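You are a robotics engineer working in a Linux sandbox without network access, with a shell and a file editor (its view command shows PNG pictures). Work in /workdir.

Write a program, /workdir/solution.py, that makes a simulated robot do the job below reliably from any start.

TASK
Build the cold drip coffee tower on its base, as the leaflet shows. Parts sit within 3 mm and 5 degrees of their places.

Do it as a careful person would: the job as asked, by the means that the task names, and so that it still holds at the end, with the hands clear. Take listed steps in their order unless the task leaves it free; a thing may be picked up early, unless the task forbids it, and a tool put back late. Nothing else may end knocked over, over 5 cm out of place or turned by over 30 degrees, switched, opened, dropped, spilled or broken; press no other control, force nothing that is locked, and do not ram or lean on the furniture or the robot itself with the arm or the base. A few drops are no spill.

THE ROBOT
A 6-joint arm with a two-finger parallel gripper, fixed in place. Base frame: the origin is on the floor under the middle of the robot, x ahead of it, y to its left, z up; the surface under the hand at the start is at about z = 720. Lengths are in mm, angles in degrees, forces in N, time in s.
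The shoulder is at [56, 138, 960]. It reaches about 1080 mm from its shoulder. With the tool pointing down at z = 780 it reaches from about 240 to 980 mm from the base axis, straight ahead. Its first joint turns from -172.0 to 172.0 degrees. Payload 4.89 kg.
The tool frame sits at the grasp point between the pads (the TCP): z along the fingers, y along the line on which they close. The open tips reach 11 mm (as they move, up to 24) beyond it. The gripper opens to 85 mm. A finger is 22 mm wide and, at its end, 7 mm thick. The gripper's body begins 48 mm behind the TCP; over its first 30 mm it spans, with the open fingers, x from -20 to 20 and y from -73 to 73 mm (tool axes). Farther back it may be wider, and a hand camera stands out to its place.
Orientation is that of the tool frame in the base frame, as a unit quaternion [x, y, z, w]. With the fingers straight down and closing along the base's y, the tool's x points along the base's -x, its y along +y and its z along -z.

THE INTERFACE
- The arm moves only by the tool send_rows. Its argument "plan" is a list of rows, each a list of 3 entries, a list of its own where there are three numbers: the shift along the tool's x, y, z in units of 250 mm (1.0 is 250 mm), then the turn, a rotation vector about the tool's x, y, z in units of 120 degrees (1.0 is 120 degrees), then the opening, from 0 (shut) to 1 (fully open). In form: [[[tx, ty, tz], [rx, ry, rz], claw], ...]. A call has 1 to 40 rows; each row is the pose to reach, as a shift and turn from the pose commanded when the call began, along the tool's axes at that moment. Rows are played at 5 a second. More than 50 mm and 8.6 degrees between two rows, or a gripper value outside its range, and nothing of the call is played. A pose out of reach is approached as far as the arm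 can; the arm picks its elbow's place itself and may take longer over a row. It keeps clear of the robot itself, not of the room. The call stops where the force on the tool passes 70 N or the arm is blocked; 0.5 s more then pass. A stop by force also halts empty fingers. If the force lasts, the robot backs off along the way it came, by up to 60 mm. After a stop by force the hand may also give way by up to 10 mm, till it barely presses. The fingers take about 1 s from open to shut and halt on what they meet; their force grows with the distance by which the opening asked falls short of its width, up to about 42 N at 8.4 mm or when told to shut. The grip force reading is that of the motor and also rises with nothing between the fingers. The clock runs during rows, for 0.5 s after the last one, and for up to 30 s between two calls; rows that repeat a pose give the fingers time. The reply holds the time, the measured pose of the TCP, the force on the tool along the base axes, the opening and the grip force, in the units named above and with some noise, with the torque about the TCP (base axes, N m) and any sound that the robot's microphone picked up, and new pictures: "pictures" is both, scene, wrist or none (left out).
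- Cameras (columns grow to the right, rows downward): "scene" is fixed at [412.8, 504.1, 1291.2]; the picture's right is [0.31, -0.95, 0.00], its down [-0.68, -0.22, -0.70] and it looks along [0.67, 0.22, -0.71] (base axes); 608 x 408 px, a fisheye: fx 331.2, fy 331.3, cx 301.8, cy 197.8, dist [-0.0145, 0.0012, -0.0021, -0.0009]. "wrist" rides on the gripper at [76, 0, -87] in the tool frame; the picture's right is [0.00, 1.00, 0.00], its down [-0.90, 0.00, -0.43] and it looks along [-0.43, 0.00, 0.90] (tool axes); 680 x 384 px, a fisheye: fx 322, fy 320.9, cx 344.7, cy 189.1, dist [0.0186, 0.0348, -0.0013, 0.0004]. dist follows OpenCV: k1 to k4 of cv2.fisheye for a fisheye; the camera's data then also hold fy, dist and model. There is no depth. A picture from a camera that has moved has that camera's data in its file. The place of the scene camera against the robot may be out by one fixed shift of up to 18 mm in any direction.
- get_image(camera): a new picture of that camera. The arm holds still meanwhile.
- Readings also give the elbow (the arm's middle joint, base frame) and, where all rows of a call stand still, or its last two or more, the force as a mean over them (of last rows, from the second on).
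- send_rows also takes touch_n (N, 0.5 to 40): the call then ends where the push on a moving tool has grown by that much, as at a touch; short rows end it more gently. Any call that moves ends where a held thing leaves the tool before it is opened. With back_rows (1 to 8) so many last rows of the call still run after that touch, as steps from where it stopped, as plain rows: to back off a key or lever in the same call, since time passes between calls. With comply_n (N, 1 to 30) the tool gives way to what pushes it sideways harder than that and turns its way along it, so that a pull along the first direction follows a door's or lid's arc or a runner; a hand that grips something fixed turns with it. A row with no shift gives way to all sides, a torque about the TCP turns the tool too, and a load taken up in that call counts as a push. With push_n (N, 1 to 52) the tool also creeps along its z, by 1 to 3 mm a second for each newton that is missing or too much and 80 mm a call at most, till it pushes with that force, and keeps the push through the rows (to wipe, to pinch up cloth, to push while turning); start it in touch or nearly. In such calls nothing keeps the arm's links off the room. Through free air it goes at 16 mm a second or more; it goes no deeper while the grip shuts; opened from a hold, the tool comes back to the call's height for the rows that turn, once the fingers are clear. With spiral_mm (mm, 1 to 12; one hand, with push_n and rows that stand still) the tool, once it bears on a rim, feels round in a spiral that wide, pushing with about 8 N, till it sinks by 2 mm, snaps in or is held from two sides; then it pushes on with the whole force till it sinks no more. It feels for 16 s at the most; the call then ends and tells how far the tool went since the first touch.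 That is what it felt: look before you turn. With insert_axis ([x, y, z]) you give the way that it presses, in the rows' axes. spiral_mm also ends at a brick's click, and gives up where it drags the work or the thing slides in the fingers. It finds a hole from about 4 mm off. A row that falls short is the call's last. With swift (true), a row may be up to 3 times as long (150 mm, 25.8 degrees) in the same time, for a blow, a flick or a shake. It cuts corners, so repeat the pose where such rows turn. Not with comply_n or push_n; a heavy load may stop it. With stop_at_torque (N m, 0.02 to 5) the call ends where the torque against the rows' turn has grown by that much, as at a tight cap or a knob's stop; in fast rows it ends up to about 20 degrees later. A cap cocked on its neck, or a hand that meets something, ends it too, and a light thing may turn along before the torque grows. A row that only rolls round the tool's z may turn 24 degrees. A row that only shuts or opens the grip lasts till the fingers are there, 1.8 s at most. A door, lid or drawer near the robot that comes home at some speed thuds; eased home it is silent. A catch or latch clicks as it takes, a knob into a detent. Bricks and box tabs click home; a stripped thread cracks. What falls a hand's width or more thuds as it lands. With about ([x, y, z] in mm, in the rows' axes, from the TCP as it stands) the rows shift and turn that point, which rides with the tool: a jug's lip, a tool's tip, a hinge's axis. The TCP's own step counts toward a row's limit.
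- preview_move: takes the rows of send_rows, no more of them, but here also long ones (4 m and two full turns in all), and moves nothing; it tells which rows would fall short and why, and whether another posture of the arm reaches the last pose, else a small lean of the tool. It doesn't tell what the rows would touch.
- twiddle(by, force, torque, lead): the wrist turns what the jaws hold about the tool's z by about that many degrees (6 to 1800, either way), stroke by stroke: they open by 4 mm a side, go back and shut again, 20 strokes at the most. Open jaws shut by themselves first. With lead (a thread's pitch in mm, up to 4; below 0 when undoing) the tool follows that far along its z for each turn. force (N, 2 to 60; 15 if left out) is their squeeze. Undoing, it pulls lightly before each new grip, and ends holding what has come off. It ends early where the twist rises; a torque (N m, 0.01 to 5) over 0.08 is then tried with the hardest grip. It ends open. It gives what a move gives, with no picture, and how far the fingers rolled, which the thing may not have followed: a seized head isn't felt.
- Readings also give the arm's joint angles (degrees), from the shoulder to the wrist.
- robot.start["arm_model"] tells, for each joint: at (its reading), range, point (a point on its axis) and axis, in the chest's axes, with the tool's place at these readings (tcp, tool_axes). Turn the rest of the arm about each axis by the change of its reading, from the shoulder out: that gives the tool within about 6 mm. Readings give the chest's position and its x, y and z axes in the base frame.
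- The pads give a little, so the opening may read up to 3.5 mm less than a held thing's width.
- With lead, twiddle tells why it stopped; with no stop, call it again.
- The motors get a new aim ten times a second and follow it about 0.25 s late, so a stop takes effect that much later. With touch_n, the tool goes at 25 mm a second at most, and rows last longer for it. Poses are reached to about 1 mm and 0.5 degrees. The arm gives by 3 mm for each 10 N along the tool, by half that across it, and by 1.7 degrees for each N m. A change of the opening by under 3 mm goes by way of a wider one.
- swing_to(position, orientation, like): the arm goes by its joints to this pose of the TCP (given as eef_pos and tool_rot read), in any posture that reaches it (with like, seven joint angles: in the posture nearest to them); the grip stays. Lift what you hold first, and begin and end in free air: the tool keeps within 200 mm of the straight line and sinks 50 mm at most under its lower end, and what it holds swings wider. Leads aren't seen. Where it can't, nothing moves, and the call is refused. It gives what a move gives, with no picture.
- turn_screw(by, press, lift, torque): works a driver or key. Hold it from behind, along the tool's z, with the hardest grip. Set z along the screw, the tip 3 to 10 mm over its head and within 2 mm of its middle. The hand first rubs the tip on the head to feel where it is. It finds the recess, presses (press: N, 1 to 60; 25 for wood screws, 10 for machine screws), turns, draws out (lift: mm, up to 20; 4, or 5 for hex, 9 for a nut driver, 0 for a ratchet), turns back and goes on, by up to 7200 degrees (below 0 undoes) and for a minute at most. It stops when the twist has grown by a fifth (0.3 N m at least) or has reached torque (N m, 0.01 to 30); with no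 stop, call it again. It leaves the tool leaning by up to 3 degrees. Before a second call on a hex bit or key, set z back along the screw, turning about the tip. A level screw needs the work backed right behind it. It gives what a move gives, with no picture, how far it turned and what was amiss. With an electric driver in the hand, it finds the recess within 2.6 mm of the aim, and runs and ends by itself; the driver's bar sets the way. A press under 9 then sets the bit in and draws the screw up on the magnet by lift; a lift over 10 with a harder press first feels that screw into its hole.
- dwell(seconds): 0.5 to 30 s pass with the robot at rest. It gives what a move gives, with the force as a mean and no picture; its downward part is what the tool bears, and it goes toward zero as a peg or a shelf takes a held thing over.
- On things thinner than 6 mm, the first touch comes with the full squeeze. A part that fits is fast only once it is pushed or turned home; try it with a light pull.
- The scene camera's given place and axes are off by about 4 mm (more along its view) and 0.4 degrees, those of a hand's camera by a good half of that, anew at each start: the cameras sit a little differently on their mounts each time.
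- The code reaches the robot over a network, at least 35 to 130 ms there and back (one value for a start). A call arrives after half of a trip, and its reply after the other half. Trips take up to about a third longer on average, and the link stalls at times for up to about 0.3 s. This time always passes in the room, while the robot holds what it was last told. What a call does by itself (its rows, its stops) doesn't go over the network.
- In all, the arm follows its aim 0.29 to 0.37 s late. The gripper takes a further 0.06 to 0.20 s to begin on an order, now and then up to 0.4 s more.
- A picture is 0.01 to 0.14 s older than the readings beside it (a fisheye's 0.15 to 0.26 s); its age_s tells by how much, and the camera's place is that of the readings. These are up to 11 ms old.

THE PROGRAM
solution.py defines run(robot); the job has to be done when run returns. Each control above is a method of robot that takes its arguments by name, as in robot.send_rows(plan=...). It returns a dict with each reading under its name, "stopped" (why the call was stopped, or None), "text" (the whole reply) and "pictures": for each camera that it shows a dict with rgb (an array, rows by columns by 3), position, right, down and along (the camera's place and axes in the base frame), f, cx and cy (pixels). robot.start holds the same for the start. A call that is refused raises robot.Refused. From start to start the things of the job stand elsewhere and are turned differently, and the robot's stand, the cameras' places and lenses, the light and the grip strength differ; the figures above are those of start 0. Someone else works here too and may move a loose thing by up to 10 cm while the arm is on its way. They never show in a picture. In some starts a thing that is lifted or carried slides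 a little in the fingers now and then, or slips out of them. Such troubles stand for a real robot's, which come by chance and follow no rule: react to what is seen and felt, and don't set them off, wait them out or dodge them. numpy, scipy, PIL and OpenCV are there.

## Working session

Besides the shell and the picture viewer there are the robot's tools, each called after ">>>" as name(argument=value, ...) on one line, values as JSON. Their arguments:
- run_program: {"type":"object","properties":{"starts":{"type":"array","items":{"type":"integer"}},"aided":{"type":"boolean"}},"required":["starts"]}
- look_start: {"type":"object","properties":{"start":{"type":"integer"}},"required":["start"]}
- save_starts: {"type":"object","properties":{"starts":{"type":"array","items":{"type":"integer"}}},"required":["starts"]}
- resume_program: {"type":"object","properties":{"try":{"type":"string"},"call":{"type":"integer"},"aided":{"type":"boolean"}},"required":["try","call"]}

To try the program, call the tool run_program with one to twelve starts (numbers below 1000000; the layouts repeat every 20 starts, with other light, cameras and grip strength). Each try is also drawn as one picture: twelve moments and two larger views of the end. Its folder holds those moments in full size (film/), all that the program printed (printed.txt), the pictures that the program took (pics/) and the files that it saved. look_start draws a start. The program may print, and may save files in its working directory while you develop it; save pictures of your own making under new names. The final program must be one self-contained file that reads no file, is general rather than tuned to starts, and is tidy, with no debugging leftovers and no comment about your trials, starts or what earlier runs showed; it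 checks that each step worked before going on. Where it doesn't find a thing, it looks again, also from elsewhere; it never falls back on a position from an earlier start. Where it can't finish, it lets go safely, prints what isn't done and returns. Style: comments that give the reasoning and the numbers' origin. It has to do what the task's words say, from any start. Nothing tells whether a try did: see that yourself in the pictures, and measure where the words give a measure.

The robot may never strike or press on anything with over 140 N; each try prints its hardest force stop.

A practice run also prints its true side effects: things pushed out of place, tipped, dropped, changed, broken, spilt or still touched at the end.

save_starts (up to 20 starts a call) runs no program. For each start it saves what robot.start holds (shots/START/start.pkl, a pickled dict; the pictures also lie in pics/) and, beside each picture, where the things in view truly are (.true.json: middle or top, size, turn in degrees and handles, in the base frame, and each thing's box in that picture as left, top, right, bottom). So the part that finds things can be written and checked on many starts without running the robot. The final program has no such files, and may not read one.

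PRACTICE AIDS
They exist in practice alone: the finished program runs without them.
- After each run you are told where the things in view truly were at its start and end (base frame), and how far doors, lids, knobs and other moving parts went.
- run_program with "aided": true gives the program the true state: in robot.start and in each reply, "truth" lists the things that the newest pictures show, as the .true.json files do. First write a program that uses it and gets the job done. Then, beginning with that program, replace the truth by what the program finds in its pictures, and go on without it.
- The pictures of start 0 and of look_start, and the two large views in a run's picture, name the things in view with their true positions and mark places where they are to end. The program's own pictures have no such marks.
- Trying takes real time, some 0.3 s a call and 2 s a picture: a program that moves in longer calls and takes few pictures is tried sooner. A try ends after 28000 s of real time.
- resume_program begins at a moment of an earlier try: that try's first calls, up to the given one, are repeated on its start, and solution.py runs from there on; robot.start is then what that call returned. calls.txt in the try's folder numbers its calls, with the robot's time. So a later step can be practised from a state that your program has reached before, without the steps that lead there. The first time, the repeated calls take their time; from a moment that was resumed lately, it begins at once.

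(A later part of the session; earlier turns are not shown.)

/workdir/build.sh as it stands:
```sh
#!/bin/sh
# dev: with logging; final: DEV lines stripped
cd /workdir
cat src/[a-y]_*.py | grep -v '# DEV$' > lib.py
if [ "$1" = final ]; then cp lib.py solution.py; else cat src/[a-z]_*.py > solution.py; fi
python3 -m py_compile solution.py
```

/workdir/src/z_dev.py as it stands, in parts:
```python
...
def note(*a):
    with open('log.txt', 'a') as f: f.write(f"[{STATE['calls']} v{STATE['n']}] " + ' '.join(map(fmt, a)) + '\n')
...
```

View /workdir/v/a.png

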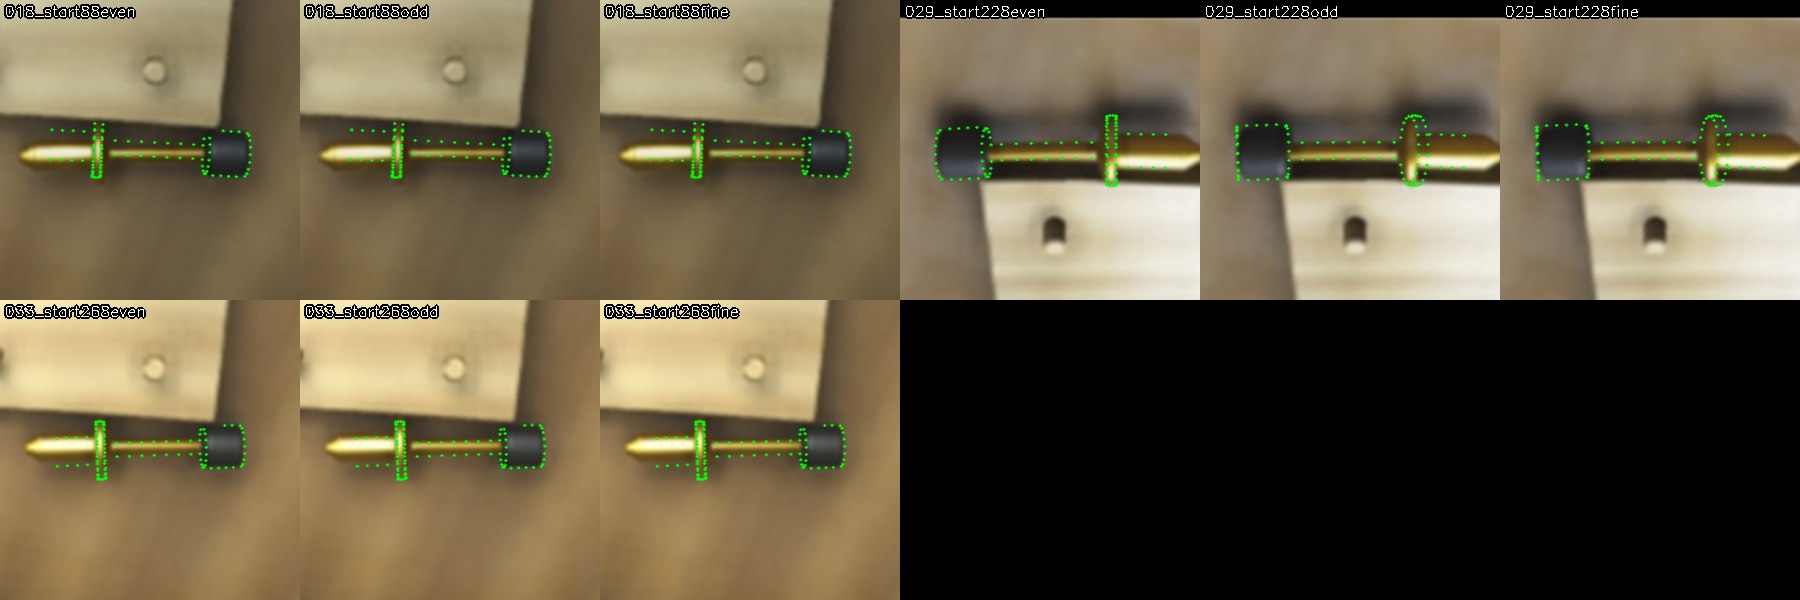

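```bash
cd /workdir && ./build.sh final && cp solution.py final_e.py && cp -r src src_v11 && diff final_d.py solution.py; awk 'length>120' solution.py | wc -l; grep -c "DEV\|note(" solution.py
```

```text
258a259
>             .fill(7, 12, half=(210, 5), y=-5)  # the stand's lip, 12 high and 5 in front of the sheet's foot
872a874,875
>     if shape is VALVE and not plumb(rest):  # half a step must leave its far end within the stem's radius
>         return np.arange(0, 360, 3)
1467c1470,1472
<             return self.spot(part, views, 125, ways)
---
>             # One view can't tell how high the valve lies; clear of all else, it is on the table.
>             alone = not stands and all(t.distance(part.hull()).min() > 4 for t in self.things(part))
>             return self.spot(part, views, 125, ways[:1] if alone else ways)
0
0
```

>>> run_program(starts=[261,263,264,249,255,250,251,252,254,257,260,265])

```text
start 261: the program ran to its end; ended at 913 s after 514 calls; force stops 0; side effects: none; picture: runs/034_start261/film.png
truly, at the start (base frame, mm): tower base middle [541.0, 278.0, 737.0], turned -42.0 degrees; pale post middle [275.0, 303.0, 786.0], turned -50.0 degrees; pale post middle [348.0, 296.0, 786.0], turned -50.0 degrees; pale post middle [355.0, 369.0, 786.0], turned -50.0 degrees; pale post middle [429.0, 362.0, 786.0], turned -50.0 degrees; holed deck middle [617.0, 416.0, 737.0], turned -45.0 degrees; dark post middle [308.0, 263.0, 786.0], turned -50.0 degrees; dark post middle [315.0, 336.0, 786.0], turned -50.0 degrees; dark post middle [388.0, 329.0, 786.0], turned -50.0 degrees; dark post middle [395.0, 402.0, 786.0], turned -50.0 degrees; holed deck middle [727.0, 305.0, 737.0], turned -45.0 degrees; catch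 glass middle [552.0, 91.0, 753.0], turned 47.0 degrees; cork ring middle [658.0, 45.0, 727.0], turned 125.0 degrees; coffee chamber middle [489.0, 141.0, 758.0], turned 24.0 degrees; drip spreader middle [294.0, 412.0, 740.0], turned 144.0 degrees; water reservoir middle [623.0, 178.0, 757.0], turned 128.0 degrees
truly, at the end (base frame, mm): tower base middle [541.0, 278.0, 737.0], turned -42.0 degrees; pale post middle [551.0, 215.0, 797.0], turned -30.0 degrees; pale post middle [477.0, 283.0, 797.0], turned -30.0 degrees; holed deck middle [542.0, 278.0, 834.0], turned 137.0 degrees; dark post middle [477.0, 283.0, 895.0], turned -60.0 degrees; dark post middle [551.0, 215.0, 895.0], turned -75.0 degrees; dark post middle [605.0, 274.0, 895.0], turned -60.0 degrees; dark post middle [531.0, 341.0, 896.0], turned -60.0 degrees; holed deck middle [541.0, 277.0, 944.0], turned 138.0 degrees; catch glass middle [541.0, 278.0, 767.0], turned 63.0 degrees; cork ring middle [541.0, 278.0, 801.0], turned 156.0 degrees; coffee chamber middle [541.0, 278.0, 863.0], turned 39.0 degrees; drip spreader middle [541.0, 278.0, 894.0], turned 114.0 degrees; water reservoir middle [542.0, 277.0, 974.0], turned 38.0 degrees; drip valve middle [542.0, 277.0, 967.0], turned 93.0 degrees; walnut lid middle [542.0, 277.0, 1020.0], turned -103.0 degrees
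The tower is built.

start 263: the program ran to its end; ended at 961 s after 547 calls; force stops 0; side effects: none; picture: runs/034_start263/film.png
truly, at the start (base frame, mm): tower base middle [645.0, 252.0, 737.0], turned -38.0 degrees; pale post middle [436.0, 331.0, 786.0], turned -45.0 degrees; pale post middle [509.0, 331.0, 786.0], turned -45.0 degrees; pale post middle [509.0, 404.0, 786.0], turned -45.0 degrees; pale post middle [583.0, 404.0, 786.0], turned -45.0 degrees; holed deck middle [723.0, 380.0, 737.0], turned -45.0 degrees; dark post middle [472.0, 294.0, 786.0], turned -45.0 degrees; dark post middle [472.0, 368.0, 786.0], turned -45.0 degrees; dark post middle [546.0, 368.0, 786.0], turned -45.0 degrees; dark post middle [546.0, 441.0, 786.0], turned -45.0 degrees; holed deck middle [833.0, 270.0, 737.0], turned -45.0 degrees; catch glass middle [711.0, -74.0, 753.0], turned -163.0 degrees; cork ring middle [791.0, 166.0, 727.0], turned 136.0 degrees; coffee chamber middle [549.0, 135.0, 758.0], turned 122.0 degrees; drip spreader middle [426.0, 409.0, 740.0], turned 133.0 degrees; water reservoir middle [687.0, 102.0, 757.0], turned 137.0 degrees
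truly, at the end (base frame, mm): tower base middle [645.0, 252.0, 737.0], turned -38.0 degrees; pale post middle [630.0, 314.0, 797.0], turned -30.0 degrees; pale post middle [580.0, 251.0, 797.0], turned -42.0 degrees; pale post middle [709.0, 252.0, 797.0], turned -30.0 degrees; holed deck middle [645.0, 251.0, 834.0], turned 142.0 degrees; dark post middle [630.0, 314.0, 895.0], turned -45.0 degrees; dark post middle [709.0, 251.0, 895.0], turned -60.0 degrees; dark post middle [580.0, 251.0, 895.0], turned -60.0 degrees; holed deck middle [645.0, 252.0, 944.0], turned 142.0 degrees; catch glass middle [645.0, 252.0, 767.0], turned -132.0 degrees; coffee chamber middle [644.0, 251.0, 863.0], turned 137.0 degrees; drip spreader middle [644.0, 251.0, 894.0], turned 148.0 degrees; water reservoir middle [645.0, 252.0, 974.0], turned 161.0 degrees; drip valve middle [645.0, 252.0, 966.0], turned -174.0 degrees; walnut lid middle [645.0, 252.0, 1019.0], turned -157.0 degrees; shelf rest middle [778.0, 325.0, 726.0], turned -45.0 degrees
reservoir: it slipped out of the fingers; trying again
The tower is built.

start 264: the program ran to its end; ended at 1040 s after 582 calls; force stops 0; side effects: none; picture: runs/034_start264/film.png
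truly, at the start (base frame, mm): tower base middle [558.0, 256.0, 737.0], turned -36.0 degrees; pale post middle [283.0, 430.0, 786.0], turned -42.0 degrees; pale post middle [356.0, 434.0, 786.0], turned -42.0 degrees; pale post middle [352.0, 508.0, 786.0], turned -42.0 degrees; pale post middle [425.0, 512.0, 786.0], turned -42.0 degrees; holed deck middle [571.0, 458.0, 737.0], turned -46.0 degrees; dark post middle [321.0, 395.0, 786.0], turned -42.0 degrees; dark post middle [317.0, 469.0, 786.0], turned -42.0 degrees; dark post middle [391.0, 473.0, 786.0], turned -42.0 degrees; dark post middle [387.0, 546.0, 786.0], turned -42.0 degrees; holed deck middle [679.0, 346.0, 737.0], turned -46.0 degrees; catch glass middle [421.0, 315.0, 753.0], turned -74.0 degrees; cork ring middle [663.0, 173.0, 727.0], turned -47.0 degrees; coffee chamber middle [587.0, 92.0, 758.0], turned -169.0 degrees; drip spreader middle [449.0, 420.0, 740.0], turned -42.0 degrees; water reservoir middle [772.0, 206.0, 757.0], turned 82.0 degrees
truly, at the end (base frame, mm): tower base middle [559.0, 256.0, 737.0], turned -36.0 degrees; pale post middle [542.0, 318.0, 797.0], turned -30.0 degrees; pale post middle [494.0, 253.0, 797.0], turned -30.0 degrees; pale post middle [623.0, 258.0, 797.0], turned -30.0 degrees; holed deck middle [559.0, 255.0, 834.0], turned 144.0 degrees; dark post middle [574.0, 194.0, 895.0], turned -75.0 degrees; dark post middle [494.0, 253.0, 895.0], turned -75.0 degrees; dark post middle [623.0, 258.0, 895.0], turned -75.0 degrees; dark post middle [542.0, 318.0, 895.0], turned -76.0 degrees; holed deck middle [559.0, 255.0, 944.0], turned 144.0 degrees; catch glass middle [559.0, 256.0, 767.0], turned -86.0 degrees; coffee chamber middle [559.0,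 255.0, 863.0], turned -154.0 degrees; drip spreader middle [558.0, 255.0, 894.0], turned -42.0 degrees; water reservoir middle [559.0, 256.0, 974.0], turned 97.0 degrees; drip valve middle [558.0, 255.0, 966.0], turned 94.0 degrees; walnut lid middle [558.0, 255.0, 1019.0], turned 161.0 degrees
deck: it slipped out of the fingers; trying again
deck: it slipped out of the fingers; trying again
The tower is built.

start 249: the program ran to its end; ended at 1197 s after 692 calls; force stops 0; side effects: none; picture: runs/034_start249/film.png
truly, at the start (base frame, mm): tower base middle [577.0, 294.0, 737.0], turned 43.0 degrees; pale post middle [339.0, 460.0, 786.0], turned -42.0 degrees; pale post middle [412.0, 464.0, 786.0], turned -42.0 degrees; pale post middle [408.0, 537.0, 786.0], turned -42.0 degrees; pale post middle [482.0, 541.0, 786.0], turned -42.0 degrees; holed deck middle [617.0, 486.0, 737.0], turned -45.0 degrees; dark post middle [377.0, 425.0, 786.0], turned -42.0 degrees; dark post middle [373.0, 499.0, 786.0], turned -42.0 degrees; dark post middle [447.0, 502.0, 786.0], turned -42.0 degrees; dark post middle [443.0, 576.0, 786.0], turned -42.0 degrees; holed deck middle [727.0, 376.0, 737.0], turned -45.0 degrees; catch glass middle [595.0, 47.0, 753.0], turned -17.0 degrees; cork ring middle [710.0, 113.0, 727.0], turned -25.0 degrees; coffee chamber middle [411.0, 212.0, 758.0], turned 87.0 degrees; drip spreader middle [423.0, 362.0, 740.0], turned 170.0 degrees; water reservoir middle [683.0, 218.0, 757.0], turned 53.0 degrees
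truly, at the end (base frame, mm): tower base middle [577.0, 294.0, 737.0], turned 43.0 degrees; pale post middle [640.0, 299.0, 797.0], turned -30.0 degrees; pale post middle [513.0, 289.0, 797.0], turned -44.0 degrees; pale post middle [568.0, 231.0, 797.0], turned -30.0 degrees; holed deck middle [577.0, 294.0, 834.0], turned -137.0 degrees; dark post middle [640.0, 299.0, 896.0], turned -63.0 degrees; dark post middle [568.0, 231.0, 896.0], turned -75.0 degrees; dark post middle [586.0, 358.0, 895.0], turned -61.0 degrees; dark post middle [513.0, 290.0, 895.0], turned -84.0 degrees; holed deck middle [577.0, 294.0, 944.0], turned -137.0 degrees; catch glass middle [578.0, 294.0, 767.0], turned 12.0 degrees; coffee chamber middle [577.0, 294.0, 863.0], turned 87.0 degrees; drip spreader middle [577.0, 294.0, 894.0], turned -175.0 degrees; water reservoir middle [577.0, 295.0, 974.0], turned -22.0 degrees; drip valve middle [577.0, 295.0, 966.0], turned 95.0 degrees; walnut lid middle [577.0, 295.0, 1019.0], turned 149.0 degrees
cork ring: it does not go in; trying again
deck: it slipped out of the fingers; trying again
The tower is built.

start 255: the program ran to its end; ended at 1092 s after 612 calls; force stops 0; side effects: none; picture: runs/034_start255/film.png
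truly, at the start (base frame, mm): tower base middle [764.0, 273.0, 737.0], turned 147.0 degrees; pale post middle [514.0, 453.0, 786.0], turned -47.0 degrees; pale post middle [587.0, 451.0, 786.0], turned -47.0 degrees; pale post middle [590.0, 524.0, 786.0], turned -47.0 degrees; pale post middle [663.0, 522.0, 786.0], turned -47.0 degrees; holed deck middle [793.0, 451.0, 737.0], turned -45.0 degrees; dark post middle [549.0, 415.0, 786.0], turned -47.0 degrees; dark post middle [552.0, 489.0, 786.0], turned -47.0 degrees; dark post middle [625.0, 486.0, 786.0], turned -47.0 degrees; dark post middle [628.0, 560.0, 786.0], turned -47.0 degrees; holed deck middle [904.0, 341.0, 737.0], turned -45.0 degrees; catch glass middle [566.0, 254.0, 753.0], turned -154.0 degrees; cork ring middle [803.0, 46.0, 727.0], turned -173.0 degrees; coffee chamber middle [462.0, 314.0, 758.0], turned -69.0 degrees; drip spreader middle [658.0, 396.0, 740.0], turned -89.0 degrees; water reservoir middle [673.0, 112.0, 757.0], turned -147.0 degrees
truly, at the end (base frame, mm): tower base middle [764.0, 273.0, 737.0], turned 147.0 degrees; pale post middle [744.0, 334.0, 797.0], turned -30.0 degrees; pale post middle [701.0, 266.0, 797.0], turned -30.0 degrees; holed deck middle [764.0, 273.0, 944.0], turned -33.0 degrees; dark post middle [783.0, 213.0, 895.0], turned -76.0 degrees; dark post middle [701.0, 267.0, 895.0], turned -61.0 degrees; dark post middle [827.0, 279.0, 895.0], turned -60.0 degrees; dark post middle [744.0, 334.0, 895.0], turned -61.0 degrees; holed deck middle [765.0, 273.0, 834.0], turned 147.0 degrees; catch glass middle [764.0, 273.0, 767.0], turned -153.0 degrees; coffee chamber middle [764.0, 272.0, 863.0], turned -85.0 degrees; drip spreader middle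 [763.0, 272.0, 894.0], turned -104.0 degrees; water reservoir middle [764.0, 273.0, 974.0], turned -132.0 degrees; drip valve middle [764.0, 273.0, 966.0], turned 72.0 degrees; walnut lid middle [764.0, 273.0, 1019.0], turned -125.0 degrees; shelf rest middle [849.0, 396.0, 726.0], turned -45.0 degrees
The tower is built.

start 250: the program ran to its end; ended at 1131 s after 640 calls; force stops 0; side effects: none; picture: runs/034_start250/film.png
truly, at the start (base frame, mm): tower base middle [464.0, 304.0, 737.0], turned -45.0 degrees; pale post middle [247.0, 475.0, 786.0], turned -45.0 degrees; pale post middle [320.0, 475.0, 786.0], turned -45.0 degrees; pale post middle [320.0, 548.0, 786.0], turned -45.0 degrees; pale post middle [394.0, 548.0, 786.0], turned -45.0 degrees; holed deck middle [590.0, 422.0, 737.0], turned -45.0 degrees; dark post middle [283.0, 438.0, 786.0], turned -45.0 degrees; dark post middle [283.0, 511.0, 786.0], turned -45.0 degrees; dark post middle [357.0, 511.0, 786.0], turned -45.0 degrees; dark post middle [357.0, 585.0, 786.0], turned -45.0 degrees; holed deck middle [700.0, 312.0, 737.0], turned -45.0 degrees; catch glass middle [600.0, 251.0, 753.0], turned 95.0 degrees; cork ring middle [584.0, 41.0, 727.0], turned 36.0 degrees; coffee chamber middle [282.0, 294.0, 758.0], turned 23.0 degrees; drip spreader middle [395.0, 457.0, 740.0], turned -147.0 degrees; water reservoir middle [448.0, 103.0, 757.0], turned 123.0 degrees
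truly, at the end (base frame, mm): tower base middle [464.0, 304.0, 737.0], turned -45.0 degrees; pale post middle [471.0, 240.0, 797.0], turned -109.0 degrees; pale post middle [400.0, 311.0, 797.0], turned -105.0 degrees; pale post middle [528.0, 297.0, 797.0], turned -120.0 degrees; holed deck middle [464.0, 304.0, 834.0], turned 135.0 degrees; dark post middle [470.0, 240.0, 895.0], turned -75.0 degrees; dark post middle [400.0, 311.0, 895.0], turned -72.0 degrees; dark post middle [528.0, 297.0, 895.0], turned -75.0 degrees; holed deck middle [464.0, 304.0, 944.0], turned 135.0 degrees; catch glass middle [464.0, 304.0, 767.0], turned 95.0 degrees; coffee chamber middle [464.0, 303.0, 863.0], turned 8.0 degrees; drip spreader middle [464.0, 304.0, 894.0], turned 153.0 degrees; water reservoir middle [463.0, 303.0, 974.0], turned 138.0 degrees; drip valve middle [463.0, 303.0, 966.0], turned 85.0 degrees; walnut lid middle [463.0, 304.0, 1019.0], turned -120.0 degrees
valve: it slipped out of the fingers; trying again
The tower is built.

start 251: the program ran to its end; ended at 912 s after 532 calls; force stops 0; side effects: none; picture: runs/034_start251/film.png
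truly, at the start (base frame, mm): tower base middle [627.0, 356.0, 737.0], turned -40.0 degrees; pale post middle [377.0, 550.0, 786.0], turned -58.0 degrees; pale post middle [449.0, 533.0, 786.0], turned -58.0 degrees; pale post middle [466.0, 605.0, 786.0], turned -58.0 degrees; pale post middle [537.0, 588.0, 786.0], turned -58.0 degrees; holed deck middle [675.0, 543.0, 737.0], turned -41.0 degrees; dark post middle [405.0, 506.0, 786.0], turned -58.0 degrees; dark post middle [421.0, 578.0, 786.0], turned -58.0 degrees; dark post middle [493.0, 561.0, 786.0], turned -58.0 degrees; dark post middle [510.0, 632.0, 786.0], turned -58.0 degrees; holed deck middle [793.0, 441.0, 737.0], turned -41.0 degrees; catch glass middle [694.0, 118.0, 753.0], turned -165.0 degrees; cork ring middle [477.0, 279.0, 727.0], turned -39.0 degrees; coffee chamber middle [376.0, 387.0, 758.0], turned -72.0 degrees; drip spreader middle [490.0, 411.0, 740.0], turned -28.0 degrees; water reservoir middle [540.0, 137.0, 757.0], turned 163.0 degrees
truly, at the end (base frame, mm): tower base middle [627.0, 356.0, 737.0], turned -40.0 degrees; pale post middle [615.0, 418.0, 797.0], turned -120.0 degrees; pale post middle [563.0, 357.0, 797.0], turned -105.0 degrees; holed deck middle [627.0, 355.0, 834.0], turned -40.0 degrees; dark post middle [640.0, 293.0, 895.0], turned -90.0 degrees; dark post middle [562.0, 357.0, 895.0], turned -75.0 degrees; dark post middle [691.0, 353.0, 895.0], turned -90.0 degrees; dark post middle [615.0, 419.0, 895.0], turned -75.0 degrees; holed deck middle [627.0, 355.0, 944.0], turned -40.0 degrees; catch glass middle [627.0, 355.0, 767.0], turned -150.0 degrees; coffee chamber middle [627.0, 355.0, 863.0], turned -87.0 degrees; drip spreader middle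 [626.0, 355.0, 894.0], turned -43.0 degrees; water reservoir middle [627.0, 355.0, 974.0], turned 178.0 degrees; drip valve middle [626.0, 356.0, 966.0], turned 94.0 degrees; walnut lid middle [627.0, 356.0, 1019.0], turned 151.0 degrees; shelf rest middle [734.0, 491.0, 726.0], turned -41.0 degrees
The tower is built.

start 252: the program ran to its end; ended at 916 s after 530 calls; force stops 0; side effects: none; picture: runs/034_start252/film.png
truly, at the start (base frame, mm): tower base middle [518.0, 76.0, 737.0], turned 47.0 degrees; pale post middle [442.0, 387.0, 786.0], turned -57.0 degrees; pale post middle [514.0, 372.0, 786.0], turned -57.0 degrees; pale post middle [529.0, 444.0, 786.0], turned -57.0 degrees; pale post middle [601.0, 430.0, 786.0], turned -57.0 degrees; holed deck middle [723.0, 380.0, 737.0], turned -45.0 degrees; dark post middle [471.0, 344.0, 786.0], turned -57.0 degrees; dark post middle [485.0, 416.0, 786.0], turned -57.0 degrees; dark post middle [557.0, 401.0, 786.0], turned -57.0 degrees; dark post middle [572.0, 473.0, 786.0], turned -57.0 degrees; holed deck middle [833.0, 270.0, 737.0], turned -45.0 degrees; catch glass middle [742.0, 111.0, 753.0], turned 1.0 degrees; cork ring middle [722.0, -65.0, 727.0], turned -29.0 degrees; coffee chamber middle [396.0, 228.0, 758.0], turned 112.0 degrees; drip spreader middle [561.0, 245.0, 740.0], turned -60.0 degrees; water reservoir middle [678.0, 204.0, 757.0], turned -58.0 degrees
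truly, at the end (base frame, mm): tower base middle [518.0, 76.0, 737.0], turned 47.0 degrees; pale post middle [455.0, 67.0, 797.0], turned -60.0 degrees; pale post middle [581.0, 85.0, 797.0], turned -45.0 degrees; pale post middle [513.0, 13.0, 797.0], turned -60.0 degrees; holed deck middle [518.0, 76.0, 944.0], turned -133.0 degrees; dark post middle [523.0, 141.0, 895.0], turned -76.0 degrees; dark post middle [512.0, 13.0, 895.0], turned -105.0 degrees; dark post middle [454.0, 67.0, 895.0], turned -105.0 degrees; dark post middle [581.0, 85.0, 895.0], turned -91.0 degrees; holed deck middle [518.0, 77.0, 834.0], turned -133.0 degrees; catch glass middle [519.0, 76.0, 767.0], turned 2.0 degrees; coffee chamber middle [518.0, 76.0, 863.0], turned 97.0 degrees; drip spreader middle [519.0, 76.0, 894.0], turned -75.0 degrees; water reservoir middle [518.0, 76.0, 974.0], turned -57.0 degrees; drip valve middle [519.0, 76.0, 966.0], turned 79.0 degrees; walnut lid middle [518.0, 76.0, 1019.0], turned 178.0 degrees
The tower is built.

start 254: the program ran to its end; ended at 908 s after 535 calls; force stops 0; side effects: none; picture: runs/034_start254/film.png
truly, at the start (base frame, mm): tower base middle [685.0, 314.0, 737.0], turned 9.0 degrees; pale post middle [478.0, 492.0, 786.0], turned -42.0 degrees; pale post middle [552.0, 496.0, 786.0], turned -42.0 degrees; pale post middle [548.0, 570.0, 786.0], turned -42.0 degrees; pale post middle [621.0, 574.0, 786.0], turned -42.0 degrees; holed deck middle [723.0, 522.0, 737.0], turned -45.0 degrees; dark post middle [517.0, 457.0, 786.0], turned -42.0 degrees; dark post middle [513.0, 531.0, 786.0], turned -42.0 degrees; dark post middle [586.0, 535.0, 786.0], turned -42.0 degrees; dark post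 middle [582.0, 608.0, 786.0], turned -42.0 degrees; holed deck middle [833.0, 412.0, 737.0], turned -45.0 degrees; catch glass middle [896.0, 256.0, 753.0], turned 170.0 degrees; cork ring middle [628.0, 50.0, 727.0], turned -60.0 degrees; coffee chamber middle [406.0, 407.0, 758.0], turned -57.0 degrees; drip spreader middle [482.0, 351.0, 740.0], turned -166.0 degrees; water reservoir middle [793.0, 208.0, 757.0], turned 115.0 degrees
truly, at the end (base frame, mm): tower base middle [685.0, 314.0, 737.0], turned 9.0 degrees; pale post middle [629.0, 346.0, 797.0], turned -30.0 degrees; pale post middle [641.0, 267.0, 797.0], turned -41.0 degrees; pale post middle [728.0, 362.0, 797.0], turned -30.0 degrees; holed deck middle [685.0, 314.0, 834.0], turned -171.0 degrees; dark post middle [641.0, 267.0, 895.0], turned -60.0 degrees; dark post middle [740.0, 282.0, 895.0], turned -63.0 degrees; dark post middle [728.0, 362.0, 895.0], turned -60.0 degrees; dark post middle [629.0, 346.0, 895.0], turned -60.0 degrees; holed deck middle [685.0, 314.0, 944.0], turned -171.0 degrees; catch glass middle [684.0, 315.0, 767.0], turned 170.0 degrees; coffee chamber middle [685.0, 314.0, 863.0], turned -72.0 degrees; drip spreader middle [685.0, 314.0, 894.0], turned 179.0 degrees; water reservoir middle [685.0, 314.0, 974.0], turned 130.0 degrees; drip valve middle [684.0, 314.0, 966.0], turned 117.0 degrees; walnut lid middle [685.0, 314.0, 1019.0], turned -120.0 degrees
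pale post: it slipped out of the fingers; trying again
The tower is built.

start 257: the program ran to its end; ended at 988 s after 597 calls; force stops 0; side effects: none; picture: runs/034_start257/film.png
truly, at the start (base frame, mm): tower base middle [735.0, 283.0, 737.0], turned -45.0 degrees; pale post middle [489.0, 401.0, 786.0], turned -47.0 degrees; pale post middle [563.0, 399.0, 786.0], turned -47.0 degrees; pale post middle [565.0, 472.0, 786.0], turned -47.0 degrees; pale post middle [639.0, 470.0, 786.0], turned -47.0 degrees; holed deck middle [796.0, 432.0, 737.0], turned -46.0 degrees; dark post middle [525.0, 363.0, 786.0], turned -47.0 degrees; dark post middle [527.0, 437.0, 786.0], turned -47.0 degrees; dark post middle [601.0, 434.0, 786.0], turned -47.0 degrees; dark post middle [603.0, 508.0, 786.0], turned -47.0 degrees; holed deck middle [905.0, 320.0, 737.0], turned -46.0 degrees; catch glass middle [719.0, 28.0, 753.0], turned 67.0 degrees; cork ring middle [849.0, 17.0, 727.0], turned 69.0 degrees; coffee chamber middle [668.0, 401.0, 758.0], turned 35.0 degrees; drip spreader middle [575.0, 277.0, 740.0], turned -78.0 degrees; water reservoir middle [555.0, 141.0, 757.0], turned -84.0 degrees
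truly, at the end (base frame, mm): tower base middle [735.0, 283.0, 737.0], turned -45.0 degrees; pale post middle [728.0, 347.0, 797.0], turned -30.0 degrees; pale post middle [671.0, 290.0, 797.0], turned -30.0 degrees; holed deck middle [735.0, 282.0, 834.0], turned -45.0 degrees; dark post middle [671.0, 290.0, 895.0], turned -60.0 degrees; dark post middle [743.0, 219.0, 895.0], turned -75.0 degrees; dark post middle [728.0, 347.0, 895.0], turned -60.0 degrees; dark post middle [799.0, 275.0, 895.0], turned -60.0 degrees; holed deck middle [736.0, 283.0, 944.0], turned 135.0 degrees; catch glass middle [735.0, 282.0, 767.0], turned 97.0 degrees; coffee chamber middle [735.0, 283.0, 863.0], turned 50.0 degrees; drip spreader middle [735.0, 282.0, 894.0], turned -78.0 degrees; water reservoir middle [736.0, 283.0, 974.0], turned -69.0 degrees; drip valve middle [735.0, 283.0, 966.0], turned 116.0 degrees; walnut lid middle [735.0, 283.0, 1019.0], turned -36.0 degrees; shelf rest middle [850.0, 375.0, 726.0], turned -46.0 degrees
The tower is built.

start 260: the program ran to its end; ended at 874 s after 508 calls; force stops 0; side effects: none; picture: runs/034_start260/film.png
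truly, at the start (base frame, mm): tower base middle [628.0, 375.0, 737.0], turned -37.0 degrees; pale post middle [415.0, 553.0, 786.0], turned -53.0 degrees; pale post middle [488.0, 544.0, 786.0], turned -53.0 degrees; pale post middle [498.0, 617.0, 786.0], turned -53.0 degrees; pale post middle [571.0, 607.0, 786.0], turned -53.0 degrees; holed deck middle [678.0, 532.0, 737.0], turned -44.0 degrees; dark post middle [447.0, 512.0, 786.0], turned -53.0 degrees; dark post middle [457.0, 585.0, 786.0], turned -53.0 degrees; dark post middle [529.0, 575.0, 786.0], turned -53.0 degrees; dark post middle [539.0, 648.0, 786.0], turned -53.0 degrees; holed deck middle [790.0, 423.0, 737.0], turned -44.0 degrees; catch glass middle [859.0, 235.0, 753.0], turned -143.0 degrees; cork ring middle [732.0, 255.0, 727.0], turned -16.0 degrees; coffee chamber middle [423.0, 340.0, 758.0], turned 53.0 degrees; drip spreader middle [562.0, 492.0, 740.0], turned 39.0 degrees; water reservoir middle [652.0, 153.0, 757.0], turned 75.0 degrees
truly, at the end (base frame, mm): tower base middle [628.0, 375.0, 737.0], turned -37.0 degrees; pale post middle [612.0, 437.0, 797.0], turned -105.0 degrees; pale post middle [564.0, 373.0, 797.0], turned -105.0 degrees; holed deck middle [628.0, 376.0, 834.0], turned -37.0 degrees; dark post middle [645.0, 313.0, 895.0], turned -75.0 degrees; dark post middle [564.0, 373.0, 895.0], turned -60.0 degrees; dark post middle [693.0, 377.0, 895.0], turned -75.0 degrees; dark post middle [611.0, 437.0, 895.0], turned -60.0 degrees; holed deck middle [628.0, 375.0, 944.0], turned -37.0 degrees; catch glass middle [628.0, 376.0, 767.0], turned -129.0 degrees; coffee chamber middle [628.0, 376.0, 863.0], turned 37.0 degrees; drip spreader middle [627.0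, 376.0, 894.0], turned 53.0 degrees; water reservoir middle [628.0, 376.0, 974.0], turned 90.0 degrees; drip valve middle [628.0, 376.0, 966.0], turned 79.0 degrees; walnut lid middle [628.0, 375.0, 1019.0], turned 84.0 degrees; shelf rest middle [734.0, 477.0, 726.0], turned -44.0 degrees
The tower is built.

start 265: the program ran to its end; ended at 994 s after 550 calls; force stops 0; side effects: none; picture: runs/034_start265/film.png
truly, at the start (base frame, mm): tower base middle [633.0, 156.0, 737.0], turned -39.0 degrees; pale post middle [400.0, 296.0, 786.0], turned -45.0 degrees; pale post middle [474.0, 296.0, 786.0], turned -45.0 degrees; pale post middle [474.0, 369.0, 786.0], turned -45.0 degrees; pale post middle [547.0, 369.0, 786.0], turned -45.0 degrees; holed deck middle [672.0, 348.0, 737.0], turned -51.0 degrees; dark post middle [437.0, 259.0, 786.0], turned -45.0 degrees; dark post middle [437.0, 332.0, 786.0], turned -45.0 degrees; dark post middle [511.0, 332.0, 786.0], turned -45.0 degrees; dark post middle [511.0, 406.0, 786.0], turned -45.0 degrees; holed deck middle [771.0, 227.0, 737.0], turned -51.0 degrees; catch glass middle [779.0, 43.0, 753.0], turned -97.0 degrees; cork ring middle [593.0, -19.0, 727.0], turned 114.0 degrees; coffee chamber middle [476.0, 193.0, 758.0], turned -42.0 degrees; drip spreader middle [499.0, 115.0, 740.0], turned 60.0 degrees; water reservoir middle [632.0, -112.0, 757.0], turned 113.0 degrees
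truly, at the end (base frame, mm): tower base middle [633.0, 156.0, 737.0], turned -39.0 degrees; pale post middle [620.0, 218.0, 797.0], turned -31.0 degrees; pale post middle [570.0, 156.0, 797.0], turned -45.0 degrees; pale post middle [697.0, 155.0, 797.0], turned -44.0 degrees; holed deck middle [634.0, 155.0, 834.0], turned 141.0 degrees; dark post middle [569.0, 157.0, 895.0], turned -60.0 degrees; dark post middle [647.0, 94.0, 895.0], turned -75.0 degrees; dark post middle [697.0, 156.0, 896.0], turned -60.0 degrees; dark post middle [620.0, 218.0, 896.0], turned -60.0 degrees; holed deck middle [633.0, 156.0, 944.0], turned 141.0 degrees; catch glass middle [634.0, 155.0, 767.0], turned -97.0 degrees; coffee chamber middle [634.0, 156.0, 863.0], turned -41.0 degrees; drip spreader middle [633.0, 156.0, 894.0], turned 60.0 degrees; water reservoir middle [633.0, 155.0, 974.0], turned 143.0 degrees; drip valve middle [633.0, 156.0, 967.0], turned 79.0 degrees; walnut lid middle [633.0, 156.0, 1020.0], turned 169.0 degrees
lid: it slipped out of the fingers; trying again
The tower is built.
```

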